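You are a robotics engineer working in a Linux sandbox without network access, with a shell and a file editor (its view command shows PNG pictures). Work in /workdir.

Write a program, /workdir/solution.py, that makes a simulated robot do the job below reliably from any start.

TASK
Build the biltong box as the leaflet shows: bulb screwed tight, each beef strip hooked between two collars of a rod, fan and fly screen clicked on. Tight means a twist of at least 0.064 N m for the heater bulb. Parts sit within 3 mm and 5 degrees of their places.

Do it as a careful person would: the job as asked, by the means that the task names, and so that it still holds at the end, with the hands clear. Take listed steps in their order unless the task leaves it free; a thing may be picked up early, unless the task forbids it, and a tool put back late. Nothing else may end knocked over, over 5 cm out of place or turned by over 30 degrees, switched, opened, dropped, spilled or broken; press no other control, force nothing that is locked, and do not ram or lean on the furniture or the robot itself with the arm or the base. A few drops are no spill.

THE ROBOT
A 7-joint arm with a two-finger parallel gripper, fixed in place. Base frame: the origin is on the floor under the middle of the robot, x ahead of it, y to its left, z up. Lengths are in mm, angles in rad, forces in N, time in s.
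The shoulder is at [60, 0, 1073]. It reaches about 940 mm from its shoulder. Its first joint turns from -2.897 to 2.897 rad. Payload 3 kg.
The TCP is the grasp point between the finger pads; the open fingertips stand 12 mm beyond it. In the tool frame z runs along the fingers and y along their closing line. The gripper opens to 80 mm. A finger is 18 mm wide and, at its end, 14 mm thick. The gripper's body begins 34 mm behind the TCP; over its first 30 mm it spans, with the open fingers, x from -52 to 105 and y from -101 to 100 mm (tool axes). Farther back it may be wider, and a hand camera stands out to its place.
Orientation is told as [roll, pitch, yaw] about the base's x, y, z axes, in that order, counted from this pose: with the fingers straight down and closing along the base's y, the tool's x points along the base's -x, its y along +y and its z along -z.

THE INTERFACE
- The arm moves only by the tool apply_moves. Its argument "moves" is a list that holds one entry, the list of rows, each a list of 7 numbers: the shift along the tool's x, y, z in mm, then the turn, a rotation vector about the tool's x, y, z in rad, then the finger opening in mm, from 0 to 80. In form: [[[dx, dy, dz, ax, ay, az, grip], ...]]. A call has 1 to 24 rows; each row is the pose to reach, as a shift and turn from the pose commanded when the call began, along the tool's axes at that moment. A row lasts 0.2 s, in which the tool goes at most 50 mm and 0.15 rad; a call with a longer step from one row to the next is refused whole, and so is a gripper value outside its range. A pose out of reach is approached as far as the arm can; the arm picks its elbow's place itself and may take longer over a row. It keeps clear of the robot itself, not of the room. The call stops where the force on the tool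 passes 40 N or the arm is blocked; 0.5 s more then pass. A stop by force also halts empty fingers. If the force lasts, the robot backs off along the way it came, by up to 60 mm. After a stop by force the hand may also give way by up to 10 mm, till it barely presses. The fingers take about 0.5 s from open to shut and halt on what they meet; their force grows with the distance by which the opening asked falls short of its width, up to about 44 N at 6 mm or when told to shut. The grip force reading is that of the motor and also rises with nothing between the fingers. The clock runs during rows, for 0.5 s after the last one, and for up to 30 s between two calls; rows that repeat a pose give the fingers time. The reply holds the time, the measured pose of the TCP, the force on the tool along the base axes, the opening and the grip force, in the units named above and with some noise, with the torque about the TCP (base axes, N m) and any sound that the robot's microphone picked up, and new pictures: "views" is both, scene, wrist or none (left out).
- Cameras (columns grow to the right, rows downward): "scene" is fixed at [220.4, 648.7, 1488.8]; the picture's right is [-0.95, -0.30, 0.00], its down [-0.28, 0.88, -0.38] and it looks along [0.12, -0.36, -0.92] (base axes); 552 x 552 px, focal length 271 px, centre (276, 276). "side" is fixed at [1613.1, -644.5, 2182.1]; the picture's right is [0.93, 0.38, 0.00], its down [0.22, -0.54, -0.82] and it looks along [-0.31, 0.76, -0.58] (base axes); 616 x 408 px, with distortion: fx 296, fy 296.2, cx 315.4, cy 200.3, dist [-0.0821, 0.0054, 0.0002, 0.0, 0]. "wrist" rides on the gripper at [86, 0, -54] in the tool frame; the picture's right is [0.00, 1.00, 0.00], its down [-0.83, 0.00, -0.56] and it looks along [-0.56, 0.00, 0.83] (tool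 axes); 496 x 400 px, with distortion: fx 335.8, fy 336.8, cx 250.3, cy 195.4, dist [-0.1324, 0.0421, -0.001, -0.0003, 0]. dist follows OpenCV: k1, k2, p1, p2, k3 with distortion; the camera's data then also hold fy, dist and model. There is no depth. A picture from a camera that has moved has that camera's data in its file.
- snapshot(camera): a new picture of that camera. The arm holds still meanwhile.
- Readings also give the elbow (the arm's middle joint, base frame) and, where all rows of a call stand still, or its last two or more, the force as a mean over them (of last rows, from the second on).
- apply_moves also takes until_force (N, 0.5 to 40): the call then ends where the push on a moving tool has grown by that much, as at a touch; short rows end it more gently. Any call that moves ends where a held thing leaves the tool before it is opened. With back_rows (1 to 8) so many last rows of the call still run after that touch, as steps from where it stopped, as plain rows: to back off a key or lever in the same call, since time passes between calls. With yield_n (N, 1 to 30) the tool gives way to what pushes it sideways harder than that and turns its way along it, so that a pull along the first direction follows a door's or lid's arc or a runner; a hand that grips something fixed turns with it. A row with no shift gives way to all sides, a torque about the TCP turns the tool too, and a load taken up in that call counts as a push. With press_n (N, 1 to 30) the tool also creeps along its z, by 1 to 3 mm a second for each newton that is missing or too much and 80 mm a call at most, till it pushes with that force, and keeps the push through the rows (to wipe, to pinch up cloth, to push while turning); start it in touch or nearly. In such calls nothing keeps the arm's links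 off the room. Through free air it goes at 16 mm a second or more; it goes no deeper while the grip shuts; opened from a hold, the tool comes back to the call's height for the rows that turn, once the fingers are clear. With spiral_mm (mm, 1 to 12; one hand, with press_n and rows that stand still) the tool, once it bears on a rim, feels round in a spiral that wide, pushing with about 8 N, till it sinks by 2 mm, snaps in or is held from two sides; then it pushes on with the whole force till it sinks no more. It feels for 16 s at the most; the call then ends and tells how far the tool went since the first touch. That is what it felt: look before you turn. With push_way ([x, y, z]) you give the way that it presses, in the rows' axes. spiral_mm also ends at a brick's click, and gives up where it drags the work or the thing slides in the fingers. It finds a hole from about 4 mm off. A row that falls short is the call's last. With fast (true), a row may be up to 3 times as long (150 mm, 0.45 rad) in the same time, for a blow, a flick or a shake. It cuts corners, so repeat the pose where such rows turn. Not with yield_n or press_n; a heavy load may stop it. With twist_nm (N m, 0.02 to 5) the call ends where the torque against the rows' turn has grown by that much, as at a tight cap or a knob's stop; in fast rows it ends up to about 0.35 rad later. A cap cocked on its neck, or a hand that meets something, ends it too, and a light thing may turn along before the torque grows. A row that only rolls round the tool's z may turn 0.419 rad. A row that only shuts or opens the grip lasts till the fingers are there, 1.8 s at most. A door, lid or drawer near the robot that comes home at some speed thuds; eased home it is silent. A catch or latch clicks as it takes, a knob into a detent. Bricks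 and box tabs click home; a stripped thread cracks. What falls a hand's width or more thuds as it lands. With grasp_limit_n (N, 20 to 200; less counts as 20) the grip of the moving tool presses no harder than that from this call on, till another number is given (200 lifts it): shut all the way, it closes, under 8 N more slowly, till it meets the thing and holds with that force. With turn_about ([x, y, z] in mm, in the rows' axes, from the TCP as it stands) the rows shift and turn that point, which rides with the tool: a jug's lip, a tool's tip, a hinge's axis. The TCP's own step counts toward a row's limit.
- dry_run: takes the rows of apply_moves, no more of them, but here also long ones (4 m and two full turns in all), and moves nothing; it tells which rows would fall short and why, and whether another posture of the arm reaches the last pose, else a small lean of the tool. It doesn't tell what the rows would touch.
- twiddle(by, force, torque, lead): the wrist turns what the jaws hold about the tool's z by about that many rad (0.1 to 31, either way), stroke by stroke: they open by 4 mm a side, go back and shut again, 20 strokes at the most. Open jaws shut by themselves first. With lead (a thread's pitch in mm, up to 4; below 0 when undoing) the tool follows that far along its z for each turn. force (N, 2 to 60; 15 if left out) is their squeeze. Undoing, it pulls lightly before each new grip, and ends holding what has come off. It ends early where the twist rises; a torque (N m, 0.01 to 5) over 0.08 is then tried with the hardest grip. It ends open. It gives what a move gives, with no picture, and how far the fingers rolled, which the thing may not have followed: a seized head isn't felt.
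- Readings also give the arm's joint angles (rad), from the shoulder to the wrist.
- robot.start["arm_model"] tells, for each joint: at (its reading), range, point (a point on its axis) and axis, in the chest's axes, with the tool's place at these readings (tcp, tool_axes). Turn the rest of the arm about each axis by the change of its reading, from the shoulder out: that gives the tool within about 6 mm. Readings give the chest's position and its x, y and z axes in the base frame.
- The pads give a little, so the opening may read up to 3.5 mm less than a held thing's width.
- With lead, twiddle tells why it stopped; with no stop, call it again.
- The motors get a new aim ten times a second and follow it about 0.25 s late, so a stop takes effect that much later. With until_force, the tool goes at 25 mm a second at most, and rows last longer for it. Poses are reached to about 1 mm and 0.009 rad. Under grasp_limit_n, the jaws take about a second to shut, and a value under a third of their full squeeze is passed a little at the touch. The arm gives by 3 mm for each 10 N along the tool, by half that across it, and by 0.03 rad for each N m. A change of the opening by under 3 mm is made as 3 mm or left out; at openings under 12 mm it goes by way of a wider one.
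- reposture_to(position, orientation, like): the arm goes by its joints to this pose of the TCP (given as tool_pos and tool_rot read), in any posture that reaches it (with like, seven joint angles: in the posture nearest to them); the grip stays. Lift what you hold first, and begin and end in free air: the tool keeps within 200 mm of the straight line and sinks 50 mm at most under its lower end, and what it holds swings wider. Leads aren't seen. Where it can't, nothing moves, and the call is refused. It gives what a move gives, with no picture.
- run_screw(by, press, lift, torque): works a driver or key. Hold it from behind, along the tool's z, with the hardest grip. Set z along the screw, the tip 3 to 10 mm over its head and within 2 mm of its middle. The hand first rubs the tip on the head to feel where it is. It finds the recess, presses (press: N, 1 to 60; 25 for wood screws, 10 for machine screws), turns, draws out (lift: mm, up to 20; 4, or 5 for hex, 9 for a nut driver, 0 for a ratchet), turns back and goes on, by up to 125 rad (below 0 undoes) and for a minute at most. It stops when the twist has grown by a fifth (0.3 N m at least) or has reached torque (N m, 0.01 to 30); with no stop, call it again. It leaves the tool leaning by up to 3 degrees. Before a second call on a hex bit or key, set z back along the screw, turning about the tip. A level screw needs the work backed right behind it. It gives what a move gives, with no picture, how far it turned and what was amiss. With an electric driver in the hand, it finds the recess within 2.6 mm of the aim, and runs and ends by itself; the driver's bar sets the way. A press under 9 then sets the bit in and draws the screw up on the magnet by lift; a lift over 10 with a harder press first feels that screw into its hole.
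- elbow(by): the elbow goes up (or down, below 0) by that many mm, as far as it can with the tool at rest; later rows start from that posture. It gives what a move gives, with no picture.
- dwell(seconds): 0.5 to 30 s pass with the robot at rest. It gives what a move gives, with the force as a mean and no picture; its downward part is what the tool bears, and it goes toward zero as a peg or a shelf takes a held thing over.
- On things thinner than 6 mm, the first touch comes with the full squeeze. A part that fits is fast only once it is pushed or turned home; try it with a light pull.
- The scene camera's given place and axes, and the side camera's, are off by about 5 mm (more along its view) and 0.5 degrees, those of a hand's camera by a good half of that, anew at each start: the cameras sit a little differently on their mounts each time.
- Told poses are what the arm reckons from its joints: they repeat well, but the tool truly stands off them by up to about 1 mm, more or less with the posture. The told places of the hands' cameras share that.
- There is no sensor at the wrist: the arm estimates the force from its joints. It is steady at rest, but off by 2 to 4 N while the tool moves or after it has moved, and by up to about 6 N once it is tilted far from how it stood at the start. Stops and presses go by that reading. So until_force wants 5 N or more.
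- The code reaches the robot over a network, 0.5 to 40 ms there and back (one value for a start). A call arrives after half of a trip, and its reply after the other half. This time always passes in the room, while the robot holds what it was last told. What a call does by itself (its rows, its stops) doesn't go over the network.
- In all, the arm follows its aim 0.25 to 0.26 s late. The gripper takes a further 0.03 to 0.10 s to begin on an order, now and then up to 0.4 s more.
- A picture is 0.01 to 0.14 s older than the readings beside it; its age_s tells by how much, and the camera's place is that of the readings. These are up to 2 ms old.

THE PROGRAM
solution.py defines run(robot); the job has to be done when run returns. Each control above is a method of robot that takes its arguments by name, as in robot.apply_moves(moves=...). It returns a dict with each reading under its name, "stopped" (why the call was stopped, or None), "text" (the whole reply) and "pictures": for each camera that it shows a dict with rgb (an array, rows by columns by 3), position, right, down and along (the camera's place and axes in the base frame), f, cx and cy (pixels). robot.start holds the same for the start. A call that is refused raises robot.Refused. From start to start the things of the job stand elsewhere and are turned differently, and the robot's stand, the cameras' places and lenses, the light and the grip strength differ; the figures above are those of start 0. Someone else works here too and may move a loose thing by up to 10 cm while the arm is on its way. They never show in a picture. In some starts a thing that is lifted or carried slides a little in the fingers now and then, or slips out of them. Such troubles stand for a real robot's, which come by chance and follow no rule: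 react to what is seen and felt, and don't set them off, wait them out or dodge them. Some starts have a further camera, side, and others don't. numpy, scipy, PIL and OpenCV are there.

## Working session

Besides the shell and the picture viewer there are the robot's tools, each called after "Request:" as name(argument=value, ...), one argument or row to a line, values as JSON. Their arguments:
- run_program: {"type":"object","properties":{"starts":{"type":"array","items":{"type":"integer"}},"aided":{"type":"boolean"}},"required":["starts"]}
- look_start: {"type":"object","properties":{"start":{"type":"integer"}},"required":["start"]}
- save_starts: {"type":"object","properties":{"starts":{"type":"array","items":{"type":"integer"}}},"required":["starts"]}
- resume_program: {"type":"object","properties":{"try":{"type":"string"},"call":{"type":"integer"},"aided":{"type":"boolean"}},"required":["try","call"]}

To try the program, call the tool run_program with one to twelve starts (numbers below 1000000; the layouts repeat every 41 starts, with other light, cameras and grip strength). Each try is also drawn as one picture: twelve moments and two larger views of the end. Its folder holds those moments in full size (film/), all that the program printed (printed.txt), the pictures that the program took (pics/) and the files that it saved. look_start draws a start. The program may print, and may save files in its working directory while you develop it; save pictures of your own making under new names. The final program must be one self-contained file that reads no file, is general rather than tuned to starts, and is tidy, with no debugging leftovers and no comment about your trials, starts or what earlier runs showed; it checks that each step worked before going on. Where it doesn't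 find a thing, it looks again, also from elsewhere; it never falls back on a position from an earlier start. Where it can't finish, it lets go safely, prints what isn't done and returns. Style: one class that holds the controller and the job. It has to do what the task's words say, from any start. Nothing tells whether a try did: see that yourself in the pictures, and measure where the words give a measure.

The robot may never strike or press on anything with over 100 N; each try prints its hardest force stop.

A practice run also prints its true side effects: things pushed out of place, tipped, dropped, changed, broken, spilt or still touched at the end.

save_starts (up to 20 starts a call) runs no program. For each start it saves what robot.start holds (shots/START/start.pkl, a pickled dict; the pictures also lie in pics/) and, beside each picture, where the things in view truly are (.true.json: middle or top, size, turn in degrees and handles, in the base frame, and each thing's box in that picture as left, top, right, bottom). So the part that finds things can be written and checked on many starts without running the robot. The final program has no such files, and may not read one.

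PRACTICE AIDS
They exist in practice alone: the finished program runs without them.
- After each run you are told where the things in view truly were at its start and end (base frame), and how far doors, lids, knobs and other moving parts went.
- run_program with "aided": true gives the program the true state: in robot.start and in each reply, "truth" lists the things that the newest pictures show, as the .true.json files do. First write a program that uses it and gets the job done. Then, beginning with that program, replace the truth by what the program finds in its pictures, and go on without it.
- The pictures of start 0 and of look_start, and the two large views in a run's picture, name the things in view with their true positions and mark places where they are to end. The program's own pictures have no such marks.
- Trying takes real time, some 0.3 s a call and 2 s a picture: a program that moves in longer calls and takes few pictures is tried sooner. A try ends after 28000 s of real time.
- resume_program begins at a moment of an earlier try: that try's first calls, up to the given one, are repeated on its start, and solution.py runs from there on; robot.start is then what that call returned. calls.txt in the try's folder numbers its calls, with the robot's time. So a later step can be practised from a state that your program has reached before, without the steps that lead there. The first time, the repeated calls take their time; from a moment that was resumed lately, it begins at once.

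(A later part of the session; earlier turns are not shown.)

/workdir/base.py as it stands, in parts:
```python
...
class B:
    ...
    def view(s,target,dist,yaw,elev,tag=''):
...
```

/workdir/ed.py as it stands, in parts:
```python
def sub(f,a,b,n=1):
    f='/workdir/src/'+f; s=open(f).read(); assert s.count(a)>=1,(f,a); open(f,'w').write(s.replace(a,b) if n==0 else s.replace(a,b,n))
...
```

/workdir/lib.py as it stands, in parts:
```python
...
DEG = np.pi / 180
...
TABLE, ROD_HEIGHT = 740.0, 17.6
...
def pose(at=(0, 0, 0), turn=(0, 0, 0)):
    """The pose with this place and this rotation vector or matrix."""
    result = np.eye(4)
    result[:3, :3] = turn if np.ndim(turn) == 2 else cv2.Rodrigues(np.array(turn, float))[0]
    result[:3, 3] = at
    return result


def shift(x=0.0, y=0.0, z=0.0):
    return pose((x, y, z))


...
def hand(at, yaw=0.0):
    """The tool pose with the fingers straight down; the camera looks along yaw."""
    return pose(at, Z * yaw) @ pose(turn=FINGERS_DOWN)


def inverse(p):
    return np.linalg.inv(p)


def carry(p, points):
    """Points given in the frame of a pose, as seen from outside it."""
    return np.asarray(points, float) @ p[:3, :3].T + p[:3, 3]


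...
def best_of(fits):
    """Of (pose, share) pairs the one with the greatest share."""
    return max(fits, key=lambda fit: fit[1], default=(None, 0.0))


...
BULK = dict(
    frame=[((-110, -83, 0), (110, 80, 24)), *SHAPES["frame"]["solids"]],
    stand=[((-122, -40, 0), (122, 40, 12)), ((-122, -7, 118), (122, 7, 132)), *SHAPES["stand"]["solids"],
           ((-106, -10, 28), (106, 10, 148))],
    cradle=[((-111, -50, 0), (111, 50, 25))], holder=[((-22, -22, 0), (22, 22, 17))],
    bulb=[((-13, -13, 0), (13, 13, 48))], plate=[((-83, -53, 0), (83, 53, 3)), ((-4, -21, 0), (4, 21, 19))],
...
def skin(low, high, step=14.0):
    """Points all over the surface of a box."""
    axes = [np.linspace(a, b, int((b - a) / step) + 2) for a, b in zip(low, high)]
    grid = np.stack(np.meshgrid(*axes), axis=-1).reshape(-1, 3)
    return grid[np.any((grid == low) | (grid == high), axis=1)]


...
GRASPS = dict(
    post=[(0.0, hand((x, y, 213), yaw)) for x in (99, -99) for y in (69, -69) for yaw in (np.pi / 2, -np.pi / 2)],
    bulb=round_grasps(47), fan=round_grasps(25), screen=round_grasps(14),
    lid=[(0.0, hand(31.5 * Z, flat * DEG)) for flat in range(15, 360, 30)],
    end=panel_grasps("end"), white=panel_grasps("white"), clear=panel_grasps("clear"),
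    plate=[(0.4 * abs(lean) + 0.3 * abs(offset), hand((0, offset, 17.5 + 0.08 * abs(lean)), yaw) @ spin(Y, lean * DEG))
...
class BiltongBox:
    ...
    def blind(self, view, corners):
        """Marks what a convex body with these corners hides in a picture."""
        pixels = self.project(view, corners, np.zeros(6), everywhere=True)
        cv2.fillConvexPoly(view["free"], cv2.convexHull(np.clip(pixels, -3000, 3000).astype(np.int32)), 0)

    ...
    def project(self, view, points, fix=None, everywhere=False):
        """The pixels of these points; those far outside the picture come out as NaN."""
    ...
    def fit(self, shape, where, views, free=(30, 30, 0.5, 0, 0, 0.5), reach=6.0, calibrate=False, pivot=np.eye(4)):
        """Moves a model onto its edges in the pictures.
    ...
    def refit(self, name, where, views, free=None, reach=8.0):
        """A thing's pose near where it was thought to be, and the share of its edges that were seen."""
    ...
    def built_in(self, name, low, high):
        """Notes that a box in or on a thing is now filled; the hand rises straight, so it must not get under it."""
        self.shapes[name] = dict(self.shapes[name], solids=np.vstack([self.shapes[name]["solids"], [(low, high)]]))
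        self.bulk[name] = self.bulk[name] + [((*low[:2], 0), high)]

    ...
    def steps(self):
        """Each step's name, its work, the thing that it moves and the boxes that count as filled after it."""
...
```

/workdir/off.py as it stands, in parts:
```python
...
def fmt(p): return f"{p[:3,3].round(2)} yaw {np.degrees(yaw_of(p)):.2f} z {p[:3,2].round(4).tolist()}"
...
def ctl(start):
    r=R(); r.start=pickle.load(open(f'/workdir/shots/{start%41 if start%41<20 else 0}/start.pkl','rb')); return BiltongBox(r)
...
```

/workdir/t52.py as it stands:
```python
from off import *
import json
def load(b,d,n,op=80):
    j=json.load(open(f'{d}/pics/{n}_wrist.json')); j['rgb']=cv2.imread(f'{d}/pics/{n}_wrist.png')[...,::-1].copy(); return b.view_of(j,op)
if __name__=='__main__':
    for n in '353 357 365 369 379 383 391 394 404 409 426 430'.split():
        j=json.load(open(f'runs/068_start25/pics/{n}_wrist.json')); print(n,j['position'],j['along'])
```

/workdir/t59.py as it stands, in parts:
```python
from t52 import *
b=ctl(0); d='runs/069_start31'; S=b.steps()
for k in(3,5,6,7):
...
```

View /tmp/f31.png

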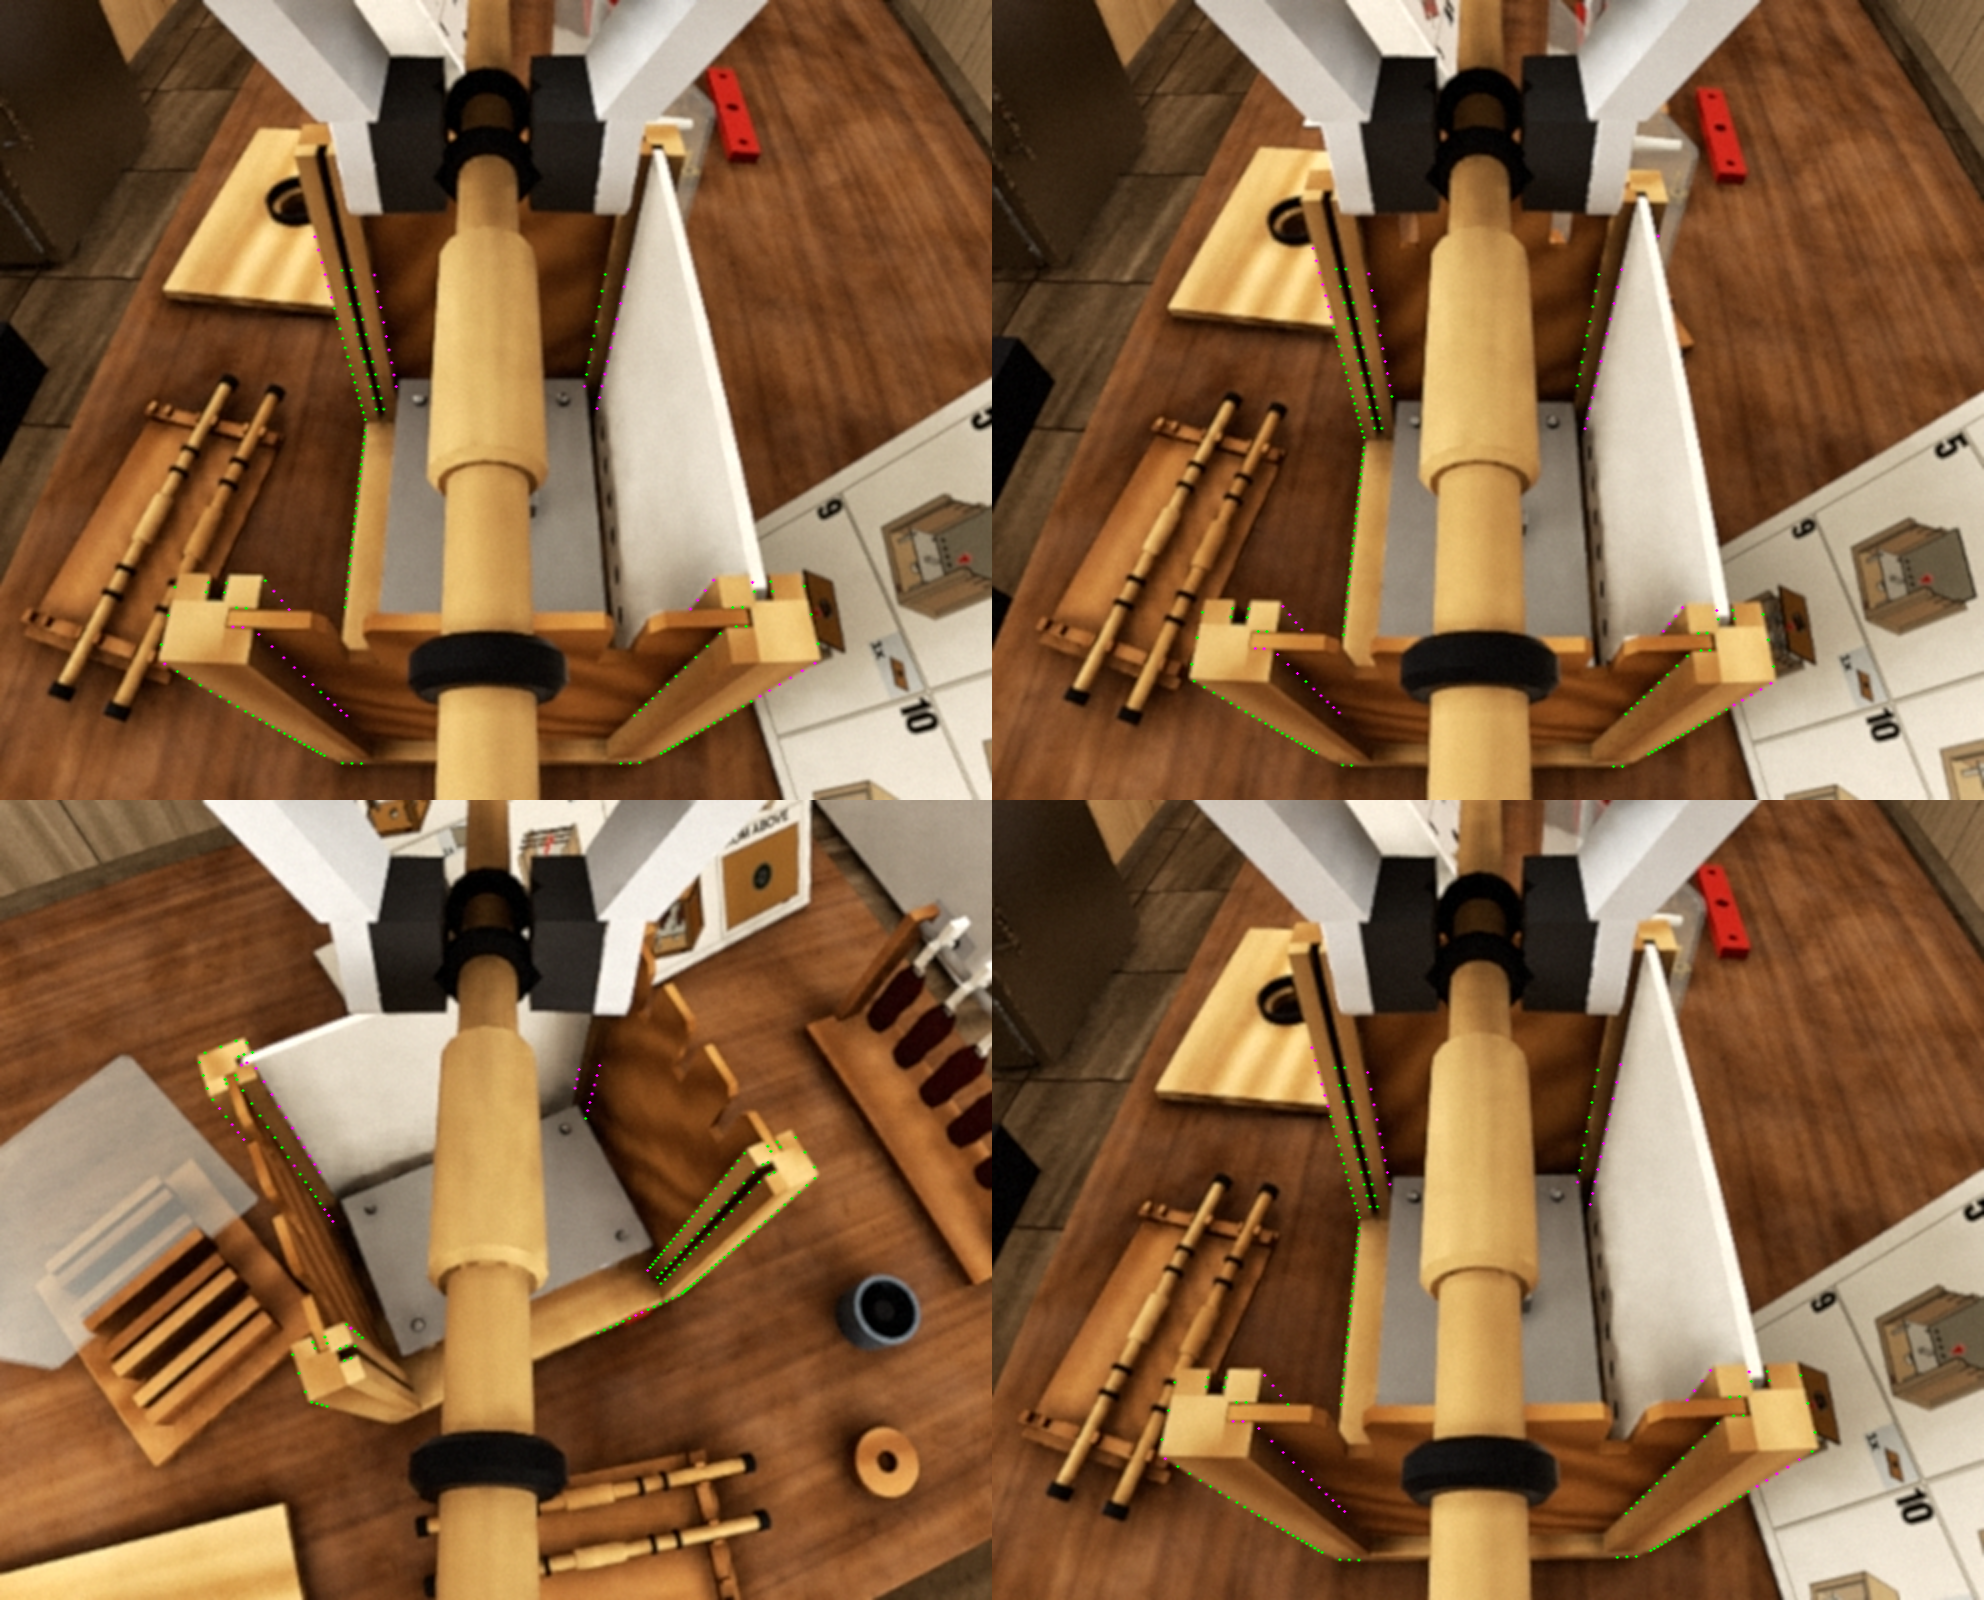

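```bash
cd /workdir; cat > t60.py <<'E'
from t52 import *
import lib
b=ctl(0); d='runs/069_start31'; S=b.steps()
for k in(3,5,6,7):
    for whole,c in S[k][3]: b.built_in(whole,*np.sort(c,axis=0))
b.camera_fix=np.array([-0.63,-0.67,-0.76,0.29,1.34,0.33]); F=pose([567.47,36.62,740],Z*-86.7*DEG)
def blind(view,corners,lim):
    pixels=b.project(view,corners,np.zeros(6),everywhere=True)
    cv2.fillConvexPoly(view["free"],cv2.convexHull(np.clip(pixels,-lim,lim).astype(np.int32)),0)
ims=[]
for n in ('352','410'):
    v=load(b,d,n,7); b.load='rod'
    g=pose((42,0,ROD_HEIGHT))@hand(5*Z,0)
    shape=dict(b.shapes['rod'],edges=b.shapes['rod']['edges']*(np.arange(12)!=10))
    w,s=best_of(b.fit(shape,v['tool']@inverse(g)@shift(z=dz),[v],(1.5,.5,1.5,0,.05,0),6,pivot=g) for dz in(-2,0,2)); print(n,'held',fmt(inverse(v['tool'])@w),s)
    for dz in(-1,0,1,2):
      for lim in(3000,30000):
        v=load(b,d,n,7)
        for low,high in BULK['rod']: blind(v,carry(v['tool']@inverse(g)@shift(z=dz),skin(np.subtract(low,1.5),np.add(high,1.5),25)),lim)
        x,s=b.refit('frame',F,[v]); print(n,dz,lim,round(s,3),fmt(x))
        if n=='352' and dz in(0,2): ims.append((v['rgb']*(0.3+0.7*v['free'][...,None])).astype(np.uint8)[...,::-1])
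cv2.imwrite('/tmp/m31.png',np.hstack(ims))
E
python3 t60.py
```

```text
352 held [42.79 -0.07 20.7 ] yaw -180.00 z [-0.021, -0.0, -0.9998] 0.3912213740458015
352 -1 3000 0.77 [567.48  36.56 740.  ] yaw -86.68 z [0.0, 0.0, 1.0]
352 -1 30000 0.743 [567.46  36.57 740.  ] yaw -86.66 z [0.0, 0.0, 1.0]
352 0 3000 0.692 [567.49  36.55 740.  ] yaw -86.69 z [0.0, 0.0, 1.0]
352 0 30000 0.743 [567.46  36.57 740.  ] yaw -86.66 z [0.0, 0.0, 1.0]
352 1 3000 0.408 [567.5   36.51 740.  ] yaw -86.68 z [0.0, 0.0, 1.0]
352 1 30000 0.743 [567.46  36.57 740.  ] yaw -86.66 z [0.0, 0.0, 1.0]
352 2 3000 0.133 [567.45  37.18 740.  ] yaw -86.66 z [0.0, 0.0, 1.0]
352 2 30000 0.747 [567.47  36.58 740.  ] yaw -86.67 z [0.0, 0.0, 1.0]
410 held [42.75 -0.08 22.18] yaw -180.00 z [-0.0273, -0.0, -0.9996] 0.37213740458015265
410 -1 3000 0.752 [567.43  36.65 740.  ] yaw -86.69 z [0.0, 0.0, 1.0]
410 -1 30000 0.74 [567.42  36.67 740.  ] yaw -86.68 z [0.0, 0.0, 1.0]
410 0 3000 0.675 [567.44  36.64 740.  ] yaw -86.69 z [0.0, 0.0, 1.0]
410 0 30000 0.74 [567.42  36.67 740.  ] yaw -86.68 z [0.0, 0.0, 1.0]
410 1 3000 0.4 [567.45  36.64 740.  ] yaw -86.69 z [0.0, 0.0, 1.0]
410 1 30000 0.74 [567.42  36.67 740.  ] yaw -86.68 z [0.0, 0.0, 1.0]
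410 2 3000 0.125 [567.2   36.74 740.  ] yaw -86.54 z [0.0, 0.0, 1.0]
410 2 30000 0.748 [567.41  36.67 740.  ] yaw -86.68 z [0.0, 0.0, 1.0]
```

View /tmp/m31.png

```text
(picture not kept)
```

```bash
cd /workdir; python3 - <<'E'
from ed import *
sub('40_eye.py','np.clip(pixels, -3000, 3000)','np.clip(pixels, -3e4, 3e4)')
E
cat src/*.py > lib.py; cat > t61.py <<'E'
from t52 import *
b=ctl(0); b.camera_fix=np.zeros(6); worst=0
for name in('end','white','rod','plate','lid','hook'):
    lo=1;hi=0
    for c,g in GRASPS[name][::3]:
        v=load(b,'runs/069_start31','352',7); v['free'][:]=1
        P=[carry(v['tool']@inverse(g),skin(np.subtract(l,1.5),np.add(h,1.5),25)) for l,h in BULK[name]]
        for p in P: b.blind(v,p)
        Q=np.vstack([carry(v['tool']@inverse(g),skin(l,h,4)) for l,h in BULK[name]]); Q=Q[carry(inverse(v['told']),Q)[:,2]>5]
        px=b.project(v,Q); ok=np.all((px>1)&(px<[494,398]),axis=1); px=np.round(px[ok]).astype(int)
        if len(px): lo=min(lo,1-v['free'][px[:,1],px[:,0]].mean())
        hi=max(hi,1-v['free'].mean())
    print(name,'least covered share of the load',round(lo,3),'largest mask',round(hi,2))
E
python3 t61.py; python3 mkfinal.py && diff final_v2.py final.py; cp final.py solution.py; cp final.py final_v3.py; cp -r src src_v11; md5sum solution.py; python3 -c "import solution"; ls runs | sed 's/.*start//' | sort -n | uniq | tr '\n' ' '
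```

```text
end least covered share of the load 1 largest mask 0.12
white least covered share of the load 1 largest mask 0.74
rod least covered share of the load 1 largest mask 0.5
plate least covered share of the load 1 largest mask 0.73
lid least covered share of the load 1 largest mask 0.97
hook least covered share of the load 1 largest mask 0.09
2081 lines
693c693
<         cv2.fillConvexPoly(view["free"], cv2.convexHull(np.clip(pixels, -3000, 3000).astype(np.int32)), 0)
---
>         cv2.fillConvexPoly(view["free"], cv2.convexHull(np.clip(pixels, -3e4, 3e4).astype(np.int32)), 0)
fffb7068458c0938e7a44c4422485b4e  solution.py
0 1 2 3 4 5 6 7 8 9 10 11 12 13 14 15 16 17 18 19 20 21 22 23 24 25 26 27 28 29 30 31 32 33 34 35 36 37 38 39 40 41 42 43 44 45 46 47 48 49 50 51 52 53 54 55 56 57 58 59 60 82 83 84 85 86 87 88 
```

```bash
cd /workdir; cat > t62.py <<'E'
from t52 import *
b=ctl(0); v=load(b,'runs/069_start31','352',7)
def area(name,g,lim):
    m=np.zeros_like(v['free'])
    for l,h in BULK[name]:
        px=b.project(v,carry(v['tool']@inverse(g),skin(np.subtract(l,1.5),np.add(h,1.5),25)),np.zeros(6),everywhere=True)
        cv2.fillConvexPoly(m,cv2.convexHull(np.clip(px,-lim,lim).astype(np.int32)),1)
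    return m.mean()
for name in('end','white','rod','plate'):
    A=np.array([(area(name,g,3000),area(name,g,3e4)) for c,g in GRASPS[name]])
    print(name,'grew by at most',(A[:,1]-A[:,0]).max().round(3),'shrank by up to',(A[:,0]-A[:,1]).max().round(3))
    if name in('white','rod'):
        for (c,g),a in zip(GRASPS[name],A):
            if a[1]>0.45 and abs(g[1,2])<.01: print('  ',round(c,1),g[:3,3].round(0),g[:3,2].round(2),g[:3,0].round(2),a.round(2))
E
python3 t62.py
```

```text
end grew by at most 0.0 shrank by up to 0.0
white grew by at most 0.0 shrank by up to 0.28
   12.0 [  0.   0. 194.] [-0.41  0.   -0.91] [ 0.91 -0.   -0.41] [0.74 0.74]
   12.0 [  0.   0. 194.] [ 0.41  0.   -0.91] [-0.91  0.   -0.41] [0.74 0.74]
   16.0 [  0.   0. 194.] [-0.53  0.   -0.85] [ 0.85 -0.   -0.53] [0.8  0.68]
   16.0 [  0.   0. 194.] [ 0.53  0.   -0.85] [-0.85  0.   -0.53] [0.8  0.68]
   15.6 [  0.   0. 203.] [-0.41  0.   -0.91] [ 0.91 -0.   -0.41] [0.47 0.47]
   15.6 [  0.   0. 203.] [ 0.41  0.   -0.91] [-0.91  0.   -0.41] [0.47 0.47]
   19.6 [  0.   0. 203.] [-0.53  0.   -0.85] [ 0.85 -0.   -0.53] [0.69 0.67]
   19.6 [  0.   0. 203.] [ 0.53  0.   -0.85] [-0.85  0.   -0.53] [0.69 0.67]
rod grew by at most 0.0 shrank by up to 0.466
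   14.4 [ 0.  0. 23.] [ 0.41  0.   -0.91] [-0.91  0.   -0.41] [0.58 0.5 ]
   14.4 [ 0.  0. 23.] [-0.41  0.   -0.91] [ 0.91 -0.   -0.41] [0.58 0.5 ]
   22.8 [42.  0. 23.] [ 0.41  0.   -0.91] [-0.91  0.   -0.41] [0.6 0.5]
   22.8 [-42.   0.  23.] [-0.41  0.   -0.91] [ 0.91 -0.   -0.41] [0.6 0.5]
plate grew by at most 0.0 shrank by up to 0.0
```

Request:
run_program(
  starts=[72,96,100,102,103,104,105,106,108,109,110,111],
)

```text
start 72: the program ran to its end; ended at 1353 s after 735 calls; force stops 0; side effects: none; picture: runs/070_start72/film.png
truly, at the start (base frame, mm): biltong box frame middle [536.0, 18.0, 852.0], turned -90.0 degrees; drip plate middle [571.0, -180.0, 749.0], turned -174.0 degrees; notched end panel middle [558.0, 245.0, 852.0], turned -67.0 degrees; notched end panel middle [595.0, 260.0, 852.0], turned -67.0 degrees; clear front panel middle [632.0, 276.0, 852.0], turned -67.0 degrees; white back panel middle [669.0, 291.0, 852.0], turned -67.0 degrees; hanging rod middle [323.0, 54.0, 758.0], turned -101.0 degrees; hanging rod middle [359.0, 47.0, 758.0], turned -101.0 degrees; hanging rod middle [394.0, 41.0, 758.0], turned -101.0 degrees; hooked beef strip middle [448.0, -325.0, 828.0], turned 2.0 degrees; hooked beef strip middle [485.0, -324.0, 828.0], turned 2.0 degrees; hooked beef strip middle [522.0, -322.0, 828.0], turned 2.0 degrees; hooked beef strip middle [559.0, -320.0, 828.0], turned 2.0 degrees; hooked beef strip middle [596.0, -319.0, 828.0], turned 2.0 degrees; hooked beef strip middle [633.0, -317.0, 828.0], turned 2.0 degrees; biltong box lid middle [387.0, 343.0, 754.0], turned -95.0 degrees
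truly, at the end (base frame, mm): biltong box frame middle [568.0, 38.0, 852.0], turned -90.0 degrees; drip plate middle [570.0, 38.0, 823.0], turned -90.0 degrees; notched end panel middle [570.0, -61.0, 864.0], turned 180.0 degrees; notched end panel middle [570.0, 137.0, 864.0], turned 180.0 degrees; clear front panel middle [500.0, 38.0, 864.0], turned -90.0 degrees; white back panel middle [638.0, 38.0, 864.0], turned -90.0 degrees; biltong box lid middle [570.0, 39.0, 971.0], turned -90.0 degrees; small round fan middle [570.0, 39.0, 989.0], turned -51.0 degrees; teal fly screen middle [570.0, 39.0, 1000.0], turned -62.0 degrees; rod rest middle [360.0, 47.0, 750.0], turned -101.0 degrees; panel rack middle [616.0, 269.0, 761.0], turned -67.0 degrees; biltong box leaflet middle [835.0, -134.0, 873.0], turned -78.0 degrees; bulb stand middle [337.0, -155.0, 748.0], turned -98.0 degrees
the lid: the lid slipped out of the fingers
The biltong box is built.

start 96: the program ran to its end; ended at 1513 s after 800 calls; force stops 0; side effects: none; picture: runs/070_start96/film.png
truly, at the start (base frame, mm): biltong box frame middle [552.0, -44.0, 852.0], turned 10.0 degrees; drip plate middle [539.0, -236.0, 749.0], turned 20.0 degrees; notched end panel middle [672.0, 211.0, 852.0], turned -100.0 degrees; notched end panel middle [711.0, 204.0, 852.0], turned -100.0 degrees; clear front panel middle [751.0, 196.0, 852.0], turned -100.0 degrees; white back panel middle [790.0, 189.0, 852.0], turned -100.0 degrees; hanging rod middle [314.0, -70.0, 758.0], turned -80.0 degrees; hanging rod middle [350.0, -64.0, 758.0], turned -80.0 degrees; hanging rod middle [385.0, -58.0, 758.0], turned -80.0 degrees; hooked beef strip middle [469.0, -399.0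, 828.0], turned 2.0 degrees; hooked beef strip middle [506.0, -397.0, 828.0], turned 2.0 degrees; hooked beef strip middle [543.0, -396.0, 828.0], turned 2.0 degrees; hooked beef strip middle [580.0, -395.0, 828.0], turned 2.0 degrees; hooked beef strip middle [617.0, -393.0, 828.0], turned 2.0 degrees; hooked beef strip middle [654.0, -392.0, 828.0], turned 2.0 degrees; biltong box lid middle [428.0, 229.0, 754.0], turned -119.0 degrees
truly, at the end (base frame, mm): biltong box frame middle [589.0, -45.0, 852.0], turned -3.0 degrees; drip plate middle [590.0, -44.0, 823.0], turned -4.0 degrees; notched end panel middle [688.0, -49.0, 864.0], turned 87.0 degrees; notched end panel middle [490.0, -38.0, 864.0], turned 87.0 degrees; clear front panel middle [585.0, -112.0, 864.0], turned 177.0 degrees; white back panel middle [593.0, 25.0, 864.0], turned 177.0 degrees; hooked beef strip middle [629.0, -46.0, 895.0], turned 177.0 degrees; hooked beef strip middle [546.0, -41.0, 895.0], turned 177.0 degrees; hooked beef strip middle [630.0, -81.0, 895.0], turned 177.0 degrees; hooked beef strip middle [545.0, -77.0, 895.0], turned 177.0 degrees; biltong box lid middle [589.0, -42.0, 971.0], turned 177.0 degrees; small round fan middle [589.0, -42.0, 989.0], turned -107.0 degrees; teal fly screen middle [589.0, -42.0, 1000.0], turned -70.0 degrees; biltong box leaflet middle [806.0, -143.0, 873.0], turned -88.0 degrees; rod rest middle [331.0, -71.0, 750.0], turned -58.0 degrees; panel rack middle [732.0, 200.0, 761.0], turned -100.0 degrees
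strip 5: the hook slipped out of the fingers
The biltong box is built.

start 100: the program ran to its end; ended at 1814 s after 834 calls; force stops 0; side effects: none; picture: runs/070_start100/film.png
truly, at the start (base frame, mm): biltong box frame middle [434.0, 557.0, 852.0], turned -130.0 degrees; drip plate middle [584.0, 423.0, 749.0], turned -127.0 degrees; notched end panel middle [323.0, 775.0, 852.0], turned -46.0 degrees; notched end panel middle [351.0, 803.0, 852.0], turned -46.0 degrees; clear front panel middle [380.0, 831.0, 852.0], turned -46.0 degrees; white back panel middle [409.0, 859.0, 852.0], turned -46.0 degrees; hanging rod middle [242.0, 404.0, 758.0], turned -37.0 degrees; hanging rod middle [264.0, 432.0, 758.0], turned -37.0 degrees; hanging rod middle [286.0, 461.0, 758.0], turned -37.0 degrees; hooked beef strip middle [584.0, 244.0, 828.0], turned 44.0 degrees; hooked beef strip middle [611.0, 270.0, 828.0], turned 44.0 degrees; hooked beef strip middle [637.0, 295.0, 828.0], turned 44.0 degrees; hooked beef strip middle [664.0, 321.0, 828.0], turned 44.0 degrees; hooked beef strip middle [690.0, 347.0, 828.0], turned 44.0 degrees; hooked beef strip middle [716.0, 373.0, 828.0], turned 44.0 degrees; biltong box lid middle [142.0, 746.0, 754.0], turned -56.0 degrees
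truly, at the end (base frame, mm): biltong box frame middle [418.0, 536.0, 852.0], turned -129.0 degrees; notched end panel middle [357.0, 459.0, 864.0], turned -39.0 degrees; notched end panel middle [482.0, 613.0, 864.0], turned -39.0 degrees; white back panel middle [474.0, 492.0, 864.0], turned -129.0 degrees; biltong box lid middle [421.0, 536.0, 971.0], turned -129.0 degrees; small round fan middle [421.0, 536.0, 989.0], turned -68.0 degrees; teal fly screen middle [421.0, 536.0, 1000.0], turned 0.0 degrees; rod rest middle [254.0, 414.0, 750.0], turned -26.0 degrees; biltong box leaflet middle [731.0, 615.0, 873.0], turned -49.0 degrees; panel rack middle [345.0, 779.0, 761.0], turned -72.0 degrees; bulb stand middle [380.0, 279.0, 748.0], turned -38.0 degrees; hook stand middle [650.0, 308.0, 806.0], turned 44.0 degrees
the back panel: there is no room to take hold of the white
the back panel: there is no room to take hold of the white
the back panel: there is no room to take hold of the white
the back panel: there is no room to take hold of the white
The biltong box is built.

start 102: the program ran to its end; ended at 1345 s after 732 calls; force stops 0; side effects: none; picture: runs/070_start102/film.png
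truly, at the start (base frame, mm): biltong box frame middle [541.0, 23.0, 852.0], turned 72.0 degrees; drip plate middle [545.0, -203.0, 749.0], turned 17.0 degrees; notched end panel middle [617.0, 293.0, 852.0], turned -107.0 degrees; notched end panel middle [655.0, 281.0, 852.0], turned -107.0 degrees; clear front panel middle [693.0, 269.0, 852.0], turned -107.0 degrees; white back panel middle [731.0, 257.0, 852.0], turned -107.0 degrees; hanging rod middle [316.0, -19.0, 758.0], turned -91.0 degrees; hanging rod middle [352.0, -20.0, 758.0], turned -91.0 degrees; hanging rod middle [388.0, -20.0, 758.0], turned -91.0 degrees; hooked beef strip middle [465.0, -337.0, 828.0], turned -5.0 degrees; hooked beef strip middle [502.0, -340.0, 828.0], turned -5.0 degrees; hooked beef strip middle [539.0, -343.0, 828.0], turned -5.0 degrees; hooked beef strip middle [576.0, -347.0, 828.0], turned -5.0 degrees; hooked beef strip middle [612.0, -350.0, 828.0], turned -5.0 degrees; hooked beef strip middle [649.0, -353.0, 828.0], turned -5.0 degrees; biltong box lid middle [439.0, 323.0, 754.0], turned -69.0 degrees
truly, at the end (base frame, mm): biltong box frame middle [577.0, 29.0, 852.0], turned 82.0 degrees; notched end panel middle [563.0, -69.0, 864.0], turned 172.0 degrees; white back panel middle [507.0, 38.0, 864.0], turned -98.0 degrees; biltong box lid middle [577.0, 28.0, 971.0], turned -98.0 degrees; small round fan middle [577.0, 28.0, 989.0], turned -93.0 degrees; teal fly screen middle [577.0, 28.0, 1000.0], turned -85.0 degrees; biltong box leaflet middle [828.0, -133.0, 873.0], turned -89.0 degrees; rod rest middle [352.0, -19.0, 750.0], turned -91.0 degrees; panel rack middle [676.0, 274.0, 761.0], turned -107.0 degrees; bulb stand middle [390.0, -186.0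, 748.0], turned -102.0 degrees
rod 3: the rod slipped out of the fingers
the lid: the lid slipped out of the fingers
The biltong box is built.

start 103: the program ran to its end; ended at 1262 s after 699 calls; force stops 0; side effects: none; picture: runs/070_start103/film.png
truly, at the start (base frame, mm): biltong box frame middle [541.0, -83.0, 852.0], turned -98.0 degrees; drip plate middle [581.0, -278.0, 749.0], turned -3.0 degrees; notched end panel middle [565.0, 129.0, 852.0], turned -60.0 degrees; notched end panel middle [600.0, 149.0, 852.0], turned -60.0 degrees; clear front panel middle [635.0, 169.0, 852.0], turned -60.0 degrees; white back panel middle [669.0, 188.0, 852.0], turned -60.0 degrees; hanging rod middle [334.0, -82.0, 758.0], turned -84.0 degrees; hanging rod middle [370.0, -78.0, 758.0], turned -84.0 degrees; hanging rod middle [406.0, -74.0, 758.0], turned -84.0 degrees; hooked beef strip middle [458.0, -412.0, 828.0], turned -10.0 degrees; hooked beef strip middle [494.0, -419.0, 828.0], turned -10.0 degrees; hooked beef strip middle [531.0, -425.0, 828.0], turned -10.0 degrees; hooked beef strip middle [567.0, -431.0, 828.0], turned -10.0 degrees; hooked beef strip middle [604.0, -437.0, 828.0], turned -10.0 degrees; hooked beef strip middle [640.0, -443.0, 828.0], turned -10.0 degrees; biltong box lid middle [398.0, 177.0, 754.0], turned -98.0 degrees
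truly, at the end (base frame, mm): biltong box frame middle [563.0, -101.0, 852.0], turned -98.0 degrees; notched end panel middle [551.0, -199.0, 864.0], turned -8.0 degrees; notched end panel middle [578.0, -3.0, 864.0], turned -8.0 degrees; white back panel middle [632.0, -110.0, 864.0], turned -98.0 degrees; biltong box lid middle [564.0, -101.0, 971.0], turned -98.0 degrees; small round fan middle [564.0, -101.0, 989.0], turned -47.0 degrees; teal fly screen middle [564.0, -101.0, 1000.0], turned -84.0 degrees; biltong box leaflet middle [814.0, -195.0, 873.0], turned -86.0 degrees; rod rest middle [372.0, -78.0, 750.0], turned -83.0 degrees; panel rack middle [619.0, 160.0, 761.0], turned -61.0 degrees; bulb stand middle [344.0, -278.0, 748.0], turned -104.0 degrees; hook stand middle [549.0, -428.0, 806.0], turned -10.0 degrees
The biltong box is built.

start 104: the program ran to its end; ended at 1438 s after 726 calls; force stops 0; side effects: none; picture: runs/070_start104/film.png
truly, at the start (base frame, mm): biltong box frame middle [433.0, 535.0, 852.0], turned -61.0 degrees; drip plate middle [608.0, 389.0, 749.0], turned 66.0 degrees; notched end panel middle [298.0, 780.0, 852.0], turned -67.0 degrees; notched end panel middle [335.0, 796.0, 852.0], turned -67.0 degrees; clear front panel middle [372.0, 811.0, 852.0], turned -67.0 degrees; white back panel middle [409.0, 827.0, 852.0], turned -67.0 degrees; hanging rod middle [265.0, 364.0, 758.0], turned -43.0 degrees; hanging rod middle [289.0, 391.0, 758.0], turned -43.0 degrees; hanging rod middle [314.0, 417.0, 758.0], turned -43.0 degrees; hooked beef strip middle [621.0, 191.0, 828.0], turned 43.0 degrees; hooked beef strip middle [648.0, 216.0, 828.0], turned 43.0 degrees; hooked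 beef strip middle [675.0, 241.0, 828.0], turned 43.0 degrees; hooked beef strip middle [702.0, 266.0, 828.0], turned 43.0 degrees; hooked beef strip middle [730.0, 292.0, 828.0], turned 43.0 degrees; hooked beef strip middle [757.0, 317.0, 828.0], turned 43.0 degrees; biltong box lid middle [148.0, 702.0, 754.0], turned 130.0 degrees
truly, at the end (base frame, mm): biltong box frame middle [433.0, 535.0, 852.0], turned -61.0 degrees; clear front panel middle [373.0, 503.0, 864.0], turned 119.0 degrees; hooked beef strip middle [445.0, 591.0, 895.0], turned 119.0 degrees; biltong box lid middle [433.0, 536.0, 971.0], turned 119.0 degrees; small round fan middle [433.0, 536.0, 989.0], turned 42.0 degrees; teal fly screen middle [433.0, 536.0, 1000.0], turned -32.0 degrees; rod rest middle [288.0, 389.0, 750.0], turned -43.0 degrees; panel rack middle [362.0, 766.0, 761.0], turned -92.0 degrees; biltong box leaflet middle [735.0, 698.0, 873.0], turned -43.0 degrees
The biltong box is built.

start 105: the program ran to its end; ended at 1287 s after 699 calls; force stops 0; side effects: none; picture: runs/070_start105/film.png
truly, at the start (base frame, mm): biltong box frame middle [472.0, 445.0, 852.0], turned -135.0 degrees; drip plate middle [599.0, 293.0, 749.0], turned -147.0 degrees; notched end panel middle [303.0, 623.0, 852.0], turned -52.0 degrees; notched end panel middle [334.0, 648.0, 852.0], turned -52.0 degrees; clear front panel middle [366.0, 672.0, 852.0], turned -52.0 degrees; white back panel middle [398.0, 697.0, 852.0], turned -52.0 degrees; hanging rod middle [329.0, 276.0, 758.0], turned -40.0 degrees; hanging rod middle [352.0, 303.0, 758.0], turned -40.0 degrees; hanging rod middle [376.0, 330.0, 758.0], turned -40.0 degrees; hooked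 beef strip middle [624.0, 121.0, 828.0], turned 45.0 degrees; hooked beef strip middle [650.0, 147.0, 828.0], turned 45.0 degrees; hooked beef strip middle [676.0, 173.0, 828.0], turned 45.0 degrees; hooked beef strip middle [702.0, 200.0, 828.0], turned 45.0 degrees; hooked beef strip middle [728.0, 226.0, 828.0], turned 45.0 degrees; hooked beef strip middle [754.0, 252.0, 828.0], turned 45.0 degrees; biltong box lid middle [185.0, 476.0, 754.0], turned -46.0 degrees
truly, at the end (base frame, mm): biltong box frame middle [472.0, 445.0, 852.0], turned -135.0 degrees; notched end panel middle [543.0, 514.0, 864.0], turned -45.0 degrees; clear front panel middle [425.0, 494.0, 864.0], turned -135.0 degrees; white back panel middle [522.0, 396.0, 864.0], turned -135.0 degrees; biltong box lid middle [474.0, 444.0, 971.0], turned -135.0 degrees; small round fan middle [474.0, 444.0, 989.0], turned 13.0 degrees; teal fly screen middle [474.0, 444.0, 1000.0], turned -51.0 degrees; biltong box leaflet middle [762.0, 582.0, 873.0], turned -41.0 degrees; panel rack middle [353.0, 662.0, 761.0], turned -52.0 degrees; hook stand middle [689.0, 186.0, 806.0], turned 45.0 degrees
The biltong box is built.

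start 106: the program ran to its end; ended at 764 s after 359 calls; force stops 5, the hardest at 58 N; side effects: none; picture: runs/070_start106/film.png
truly, at the start (base frame, mm): biltong box frame middle [489.0, 347.0, 852.0], turned 125.0 degrees; drip plate middle [611.0, 194.0, 749.0], turned 47.0 degrees; notched end panel middle [302.0, 537.0, 852.0], turned -59.0 degrees; notched end panel middle [336.0, 558.0, 852.0], turned -59.0 degrees; clear front panel middle [370.0, 579.0, 852.0], turned -59.0 degrees; white back panel middle [405.0, 600.0, 852.0], turned -59.0 degrees; hanging rod middle [305.0, 199.0, 758.0], turned -54.0 degrees; hanging rod middle [334.0, 220.0, 758.0], turned -54.0 degrees; hanging rod middle [363.0, 241.0, 758.0], turned -54.0 degrees; hooked beef strip middle [657.0, 68.0, 828.0], turned 39.0 degrees; hooked beef strip middle [686.0, 91.0, 828.0], turned 39.0 degrees; hooked beef strip middle [715.0, 115.0, 828.0], turned 39.0 degrees; hooked beef strip middle [743.0, 138.0, 828.0], turned 39.0 degrees; hooked beef strip middle [772.0, 161.0, 828.0], turned 39.0 degrees; hooked beef strip middle [801.0, 184.0, 828.0], turned 39.0 degrees; biltong box lid middle [190.0, 426.0, 754.0], turned -45.0 degrees
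truly, at the end (base frame, mm): biltong box frame middle [489.0, 347.0, 852.0], turned 125.0 degrees; drip plate middle [488.0, 346.0, 823.0], turned 125.0 degrees; notched end panel middle [431.0, 428.0, 864.0], turned -145.0 degrees; notched end panel middle [545.0, 265.0, 864.0], turned -145.0 degrees; clear front panel middle [370.0, 579.0, 852.0], turned -59.0 degrees; white back panel middle [431.0, 306.0, 864.0], turned -55.0 degrees; hanging rod middle [459.0, 325.0, 932.0], turned -55.0 degrees; hanging rod middle [489.0, 346.0, 932.0], turned -55.0 degrees; hanging rod middle [364.0, 242.0, 758.0], turned -54.0 degrees; hooked beef strip middle [657.0, 68.0, 828.0], turned 39.0 degrees; hooked beef strip middle [686.0, 91.0, 828.0], turned 39.0 degrees; hooked beef strip middle [715.0, 115.0, 828.0], turned 39.0 degrees; hooked beef strip middle [743.0, 138.0, 828.0], turned 39.0 degrees; hooked beef strip middle [772.0, 161.0, 828.0], turned 39.0 degrees; hooked beef strip middle [801.0, 184.0, 828.0], turned 39.0 degrees; biltong box lid middle [190.0, 426.0, 754.0], turned -45.0 degrees
rod 3: the arm was held up: stopped in row 9: the force on the tool passed its limit at 46 N (the readings are from after the stop); the commanded pose is now the measured one
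rod 3: the arm was held up: stopped in row 9: the force on the tool passed its limit at 58 N (the readings are from after the stop); the commanded pose is now the measured one
rod 3: the arm was held up: stopped in row 8: the force on the tool passed its limit at 40 N (the readings are from after the stop); the commanded pose is now the measured one
rod 3: the arm was held up: stopped in row 9: the force on the tool passed its limit at 47 N (the readings are from after the stop); the commanded pose is now the measured one
rod 3: the arm was held up: stopped in row 9: the force on the tool passed its limit at 48 N (the readings are from after the stop); the commanded pose is now the measured one
Not done: rod 3, strip 1, strip 2, strip 3, strip 4, strip 5, strip 6, the front panel, the lid, the fan, clicking the fan home, the fly screen, clicking the fly screen home

start 108: the program ran to its end; ended at 1272 s after 687 calls; force stops 0; side effects: none; picture: runs/070_start108/film.png
truly, at the start (base frame, mm): biltong box frame middle [424.0, 438.0, 852.0], turned -21.0 degrees; drip plate middle [536.0, 234.0, 749.0], turned 46.0 degrees; notched end panel middle [235.0, 620.0, 852.0], turned -47.0 degrees; notched end panel middle [264.0, 647.0, 852.0], turned -47.0 degrees; clear front panel middle [293.0, 675.0, 852.0], turned -47.0 degrees; white back panel middle [322.0, 702.0, 852.0], turned -47.0 degrees; hanging rod middle [243.0, 299.0, 758.0], turned -47.0 degrees; hanging rod middle [269.0, 323.0, 758.0], turned -47.0 degrees; hanging rod middle [296.0, 348.0, 758.0], turned -47.0 degrees; hooked beef strip middle [587.0, 125.0, 828.0], turned 42.0 degrees; hooked beef strip middle [615.0, 150.0, 828.0], turned 42.0 degrees;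 hooked beef strip middle [642.0, 175.0, 828.0], turned 42.0 degrees; hooked beef strip middle [669.0, 200.0, 828.0], turned 42.0 degrees; hooked beef strip middle [697.0, 225.0, 828.0], turned 42.0 degrees; hooked beef strip middle [724.0, 249.0, 828.0], turned 42.0 degrees; biltong box lid middle [87.0, 535.0, 754.0], turned 161.0 degrees
truly, at the end (base frame, mm): biltong box frame middle [419.0, 432.0, 852.0], turned -11.0 degrees; drip plate middle [419.0, 434.0, 823.0], turned 170.0 degrees; notched end panel middle [517.0, 415.0, 864.0], turned -101.0 degrees; notched end panel middle [323.0, 452.0, 864.0], turned -101.0 degrees; clear front panel middle [407.0, 365.0, 864.0], turned 169.0 degrees; white back panel middle [432.0, 501.0, 864.0], turned 169.0 degrees; hanging rod middle [425.0, 469.0, 932.0], turned 169.0 degrees; hanging rod middle [419.0, 434.0, 932.0], turned 169.0 degrees; hanging rod middle [413.0, 398.0, 932.0], turned 169.0 degrees; hooked beef strip middle [468.0, 461.0, 895.0], turned 169.0 degrees; hooked beef strip middle [384.0, 477.0, 895.0], turned 169.0 degrees; hooked beef strip middle [461.0, 426.0, 895.0], turned 169.0 degrees; hooked beef strip middle [378.0, 442.0, 895.0], turned 169.0 degrees; hooked beef strip middle [455.0, 390.0, 895.0], turned 169.0 degrees; hooked beef strip middle [371.0, 407.0, 895.0], turned 169.0 degrees; biltong box lid middle [419.0, 434.0, 971.0], turned 169.0 degrees
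The biltong box is built.

start 109: the program ran to its end; ended at 1388 s after 741 calls; force stops 0; side effects: none; picture: runs/070_start109/film.png
truly, at the start (base frame, mm): biltong box frame middle [453.0, 523.0, 852.0], turned -46.0 degrees; drip plate middle [598.0, 383.0, 749.0], turned 59.0 degrees; notched end panel middle [345.0, 721.0, 852.0], turned -20.0 degrees; notched end panel middle [358.0, 759.0, 852.0], turned -20.0 degrees; clear front panel middle [372.0, 796.0, 852.0], turned -20.0 degrees; white back panel middle [385.0, 834.0, 852.0], turned -20.0 degrees; hanging rod middle [292.0, 355.0, 758.0], turned -51.0 degrees; hanging rod middle [320.0, 378.0, 758.0], turned -51.0 degrees; hanging rod middle [348.0, 400.0, 758.0], turned -51.0 degrees; hooked beef strip middle [631.0, 211.0, 828.0], turned 48.0 degrees; hooked beef strip middle [656.0, 239.0, 828.0], turned 48.0 degrees; hooked beef strip middle [681.0, 266.0, 828.0], turned 48.0 degrees; hooked beef strip middle [705.0, 294.0, 828.0], turned 48.0 degrees; hooked beef strip middle [730.0, 322.0, 828.0], turned 48.0 degrees; hooked beef strip middle [754.0, 349.0, 828.0], turned 48.0 degrees; biltong box lid middle [159.0, 680.0, 754.0], turned -39.0 degrees
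truly, at the end (base frame, mm): biltong box frame middle [454.0, 523.0, 852.0], turned -46.0 degrees; white back panel middle [505.0, 571.0, 864.0], turned 134.0 degrees; biltong box lid middle [455.0, 524.0, 971.0], turned -47.0 degrees; small round fan middle [455.0, 524.0, 989.0], turned -31.0 degrees; teal fly screen middle [455.0, 524.0, 1000.0], turned 126.0 degrees; rod rest middle [319.0, 377.0, 750.0], turned -51.0 degrees; panel rack middle [342.0, 744.0, 761.0], turned 4.0 degrees; biltong box leaflet middle [772.0, 600.0, 873.0], turned -55.0 degrees; hook stand middle [693.0, 280.0, 806.0], turned 48.0 degrees
The biltong box is built.

start 110: the program ran to its end; ended at 1320 s after 704 calls; force stops 0; side effects: none; picture: runs/070_start110/film.png
truly, at the start (base frame, mm): biltong box frame middle [508.0, 80.0, 852.0], turned -90.0 degrees; drip plate middle [514.0, -115.0, 749.0], turned -5.0 degrees; notched end panel middle [581.0, 298.0, 852.0], turned -68.0 degrees; notched end panel middle [618.0, 313.0, 852.0], turned -68.0 degrees; clear front panel middle [655.0, 328.0, 852.0], turned -68.0 degrees; white back panel middle [692.0, 342.0, 852.0], turned -68.0 degrees; hanging rod middle [321.0, 81.0, 758.0], turned -92.0 degrees; hanging rod middle [357.0, 80.0, 758.0], turned -92.0 degrees; hanging rod middle [393.0, 79.0, 758.0], turned -92.0 degrees; hooked beef strip middle [467.0, -246.0, 828.0], turned -3.0 degrees; hooked beef strip middle [504.0, -248.0, 828.0], turned -3.0 degrees; hooked beef strip middle [541.0, -250.0, 828.0], turned -3.0 degrees; hooked beef strip middle [578.0, -253.0, 828.0], turned -3.0 degrees; hooked beef strip middle [615.0, -255.0, 828.0], turned -3.0 degrees; hooked beef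 strip middle [652.0, -257.0, 828.0], turned -3.0 degrees; biltong box lid middle [403.0, 421.0, 754.0], turned 106.0 degrees
truly, at the end (base frame, mm): biltong box frame middle [544.0, 77.0, 852.0], turned -84.0 degrees; notched end panel middle [556.0, -21.0, 864.0], turned -174.0 degrees; notched end panel middle [535.0, 176.0, 864.0], turned -174.0 degrees; clear front panel middle [477.0, 70.0, 864.0], turned -84.0 degrees; white back panel middle [614.0, 85.0, 864.0], turned -84.0 degrees; biltong box lid middle [546.0, 76.0, 971.0], turned 96.0 degrees; small round fan middle [546.0, 76.0, 989.0], turned 8.0 degrees; teal fly screen middle [546.0, 76.0, 1000.0], turned -38.0 degrees; rod rest middle [358.0, 78.0, 750.0], turned -110.0 degrees; bulb stand middle [364.0, -70.0, 748.0], turned -91.0 degrees; biltong box leaflet middle [841.0, -38.0, 873.0], turned -78.0 degrees; panel rack middle [639.0, 321.0, 761.0], turned -69.0 degrees; hook stand middle [559.0, -251.0, 806.0], turned -3.0 degrees
The biltong box is built.

start 111: the program ran to its end; ended at 1344 s after 719 calls; force stops 0; side effects: none; picture: runs/070_start111/film.png
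truly, at the start (base frame, mm): biltong box frame middle [521.0, 441.0, 852.0], turned 139.0 degrees; drip plate middle [629.0, 284.0, 749.0], turned 45.0 degrees; notched end panel middle [359.0, 718.0, 852.0], turned -64.0 degrees; notched end panel middle [395.0, 736.0, 852.0], turned -64.0 degrees; clear front panel middle [430.0, 754.0, 852.0], turned -64.0 degrees; white back panel middle [466.0, 771.0, 852.0], turned -64.0 degrees; hanging rod middle [370.0, 297.0, 758.0], turned -46.0 degrees; hanging rod middle [396.0, 322.0, 758.0], turned -46.0 degrees; hanging rod middle [421.0, 347.0, 758.0], turned -46.0 degrees; hooked beef strip middle [707.0, 135.0, 828.0], turned 51.0 degrees; hooked beef strip middle [730.0, 163.0, 828.0], turned 51.0 degrees; hooked beef strip middle [754.0, 192.0, 828.0], turned 51.0 degrees; hooked beef strip middle [777.0, 221.0, 828.0], turned 51.0 degrees; hooked beef strip middle [801.0, 249.0, 828.0], turned 51.0 degrees; hooked beef strip middle [824.0, 278.0, 828.0], turned 51.0 degrees; biltong box lid middle [197.0, 584.0, 754.0], turned -54.0 degrees
truly, at the end (base frame, mm): biltong box frame middle [519.0, 433.0, 852.0], turned 128.0 degrees; white back panel middle [463.0, 390.0, 864.0], turned -52.0 degrees; biltong box lid middle [517.0, 431.0, 971.0], turned -52.0 degrees; small round fan middle [517.0, 431.0, 989.0], turned 11.0 degrees; teal fly screen middle [517.0, 431.0, 1000.0], turned 11.0 degrees; biltong box leaflet middle [801.0, 560.0, 873.0], turned -51.0 degrees; panel rack middle [389.0, 712.0, 761.0], turned -89.0 degrees; hook stand middle [765.0, 207.0, 806.0], turned 51.0 degrees
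The biltong box is built.
```

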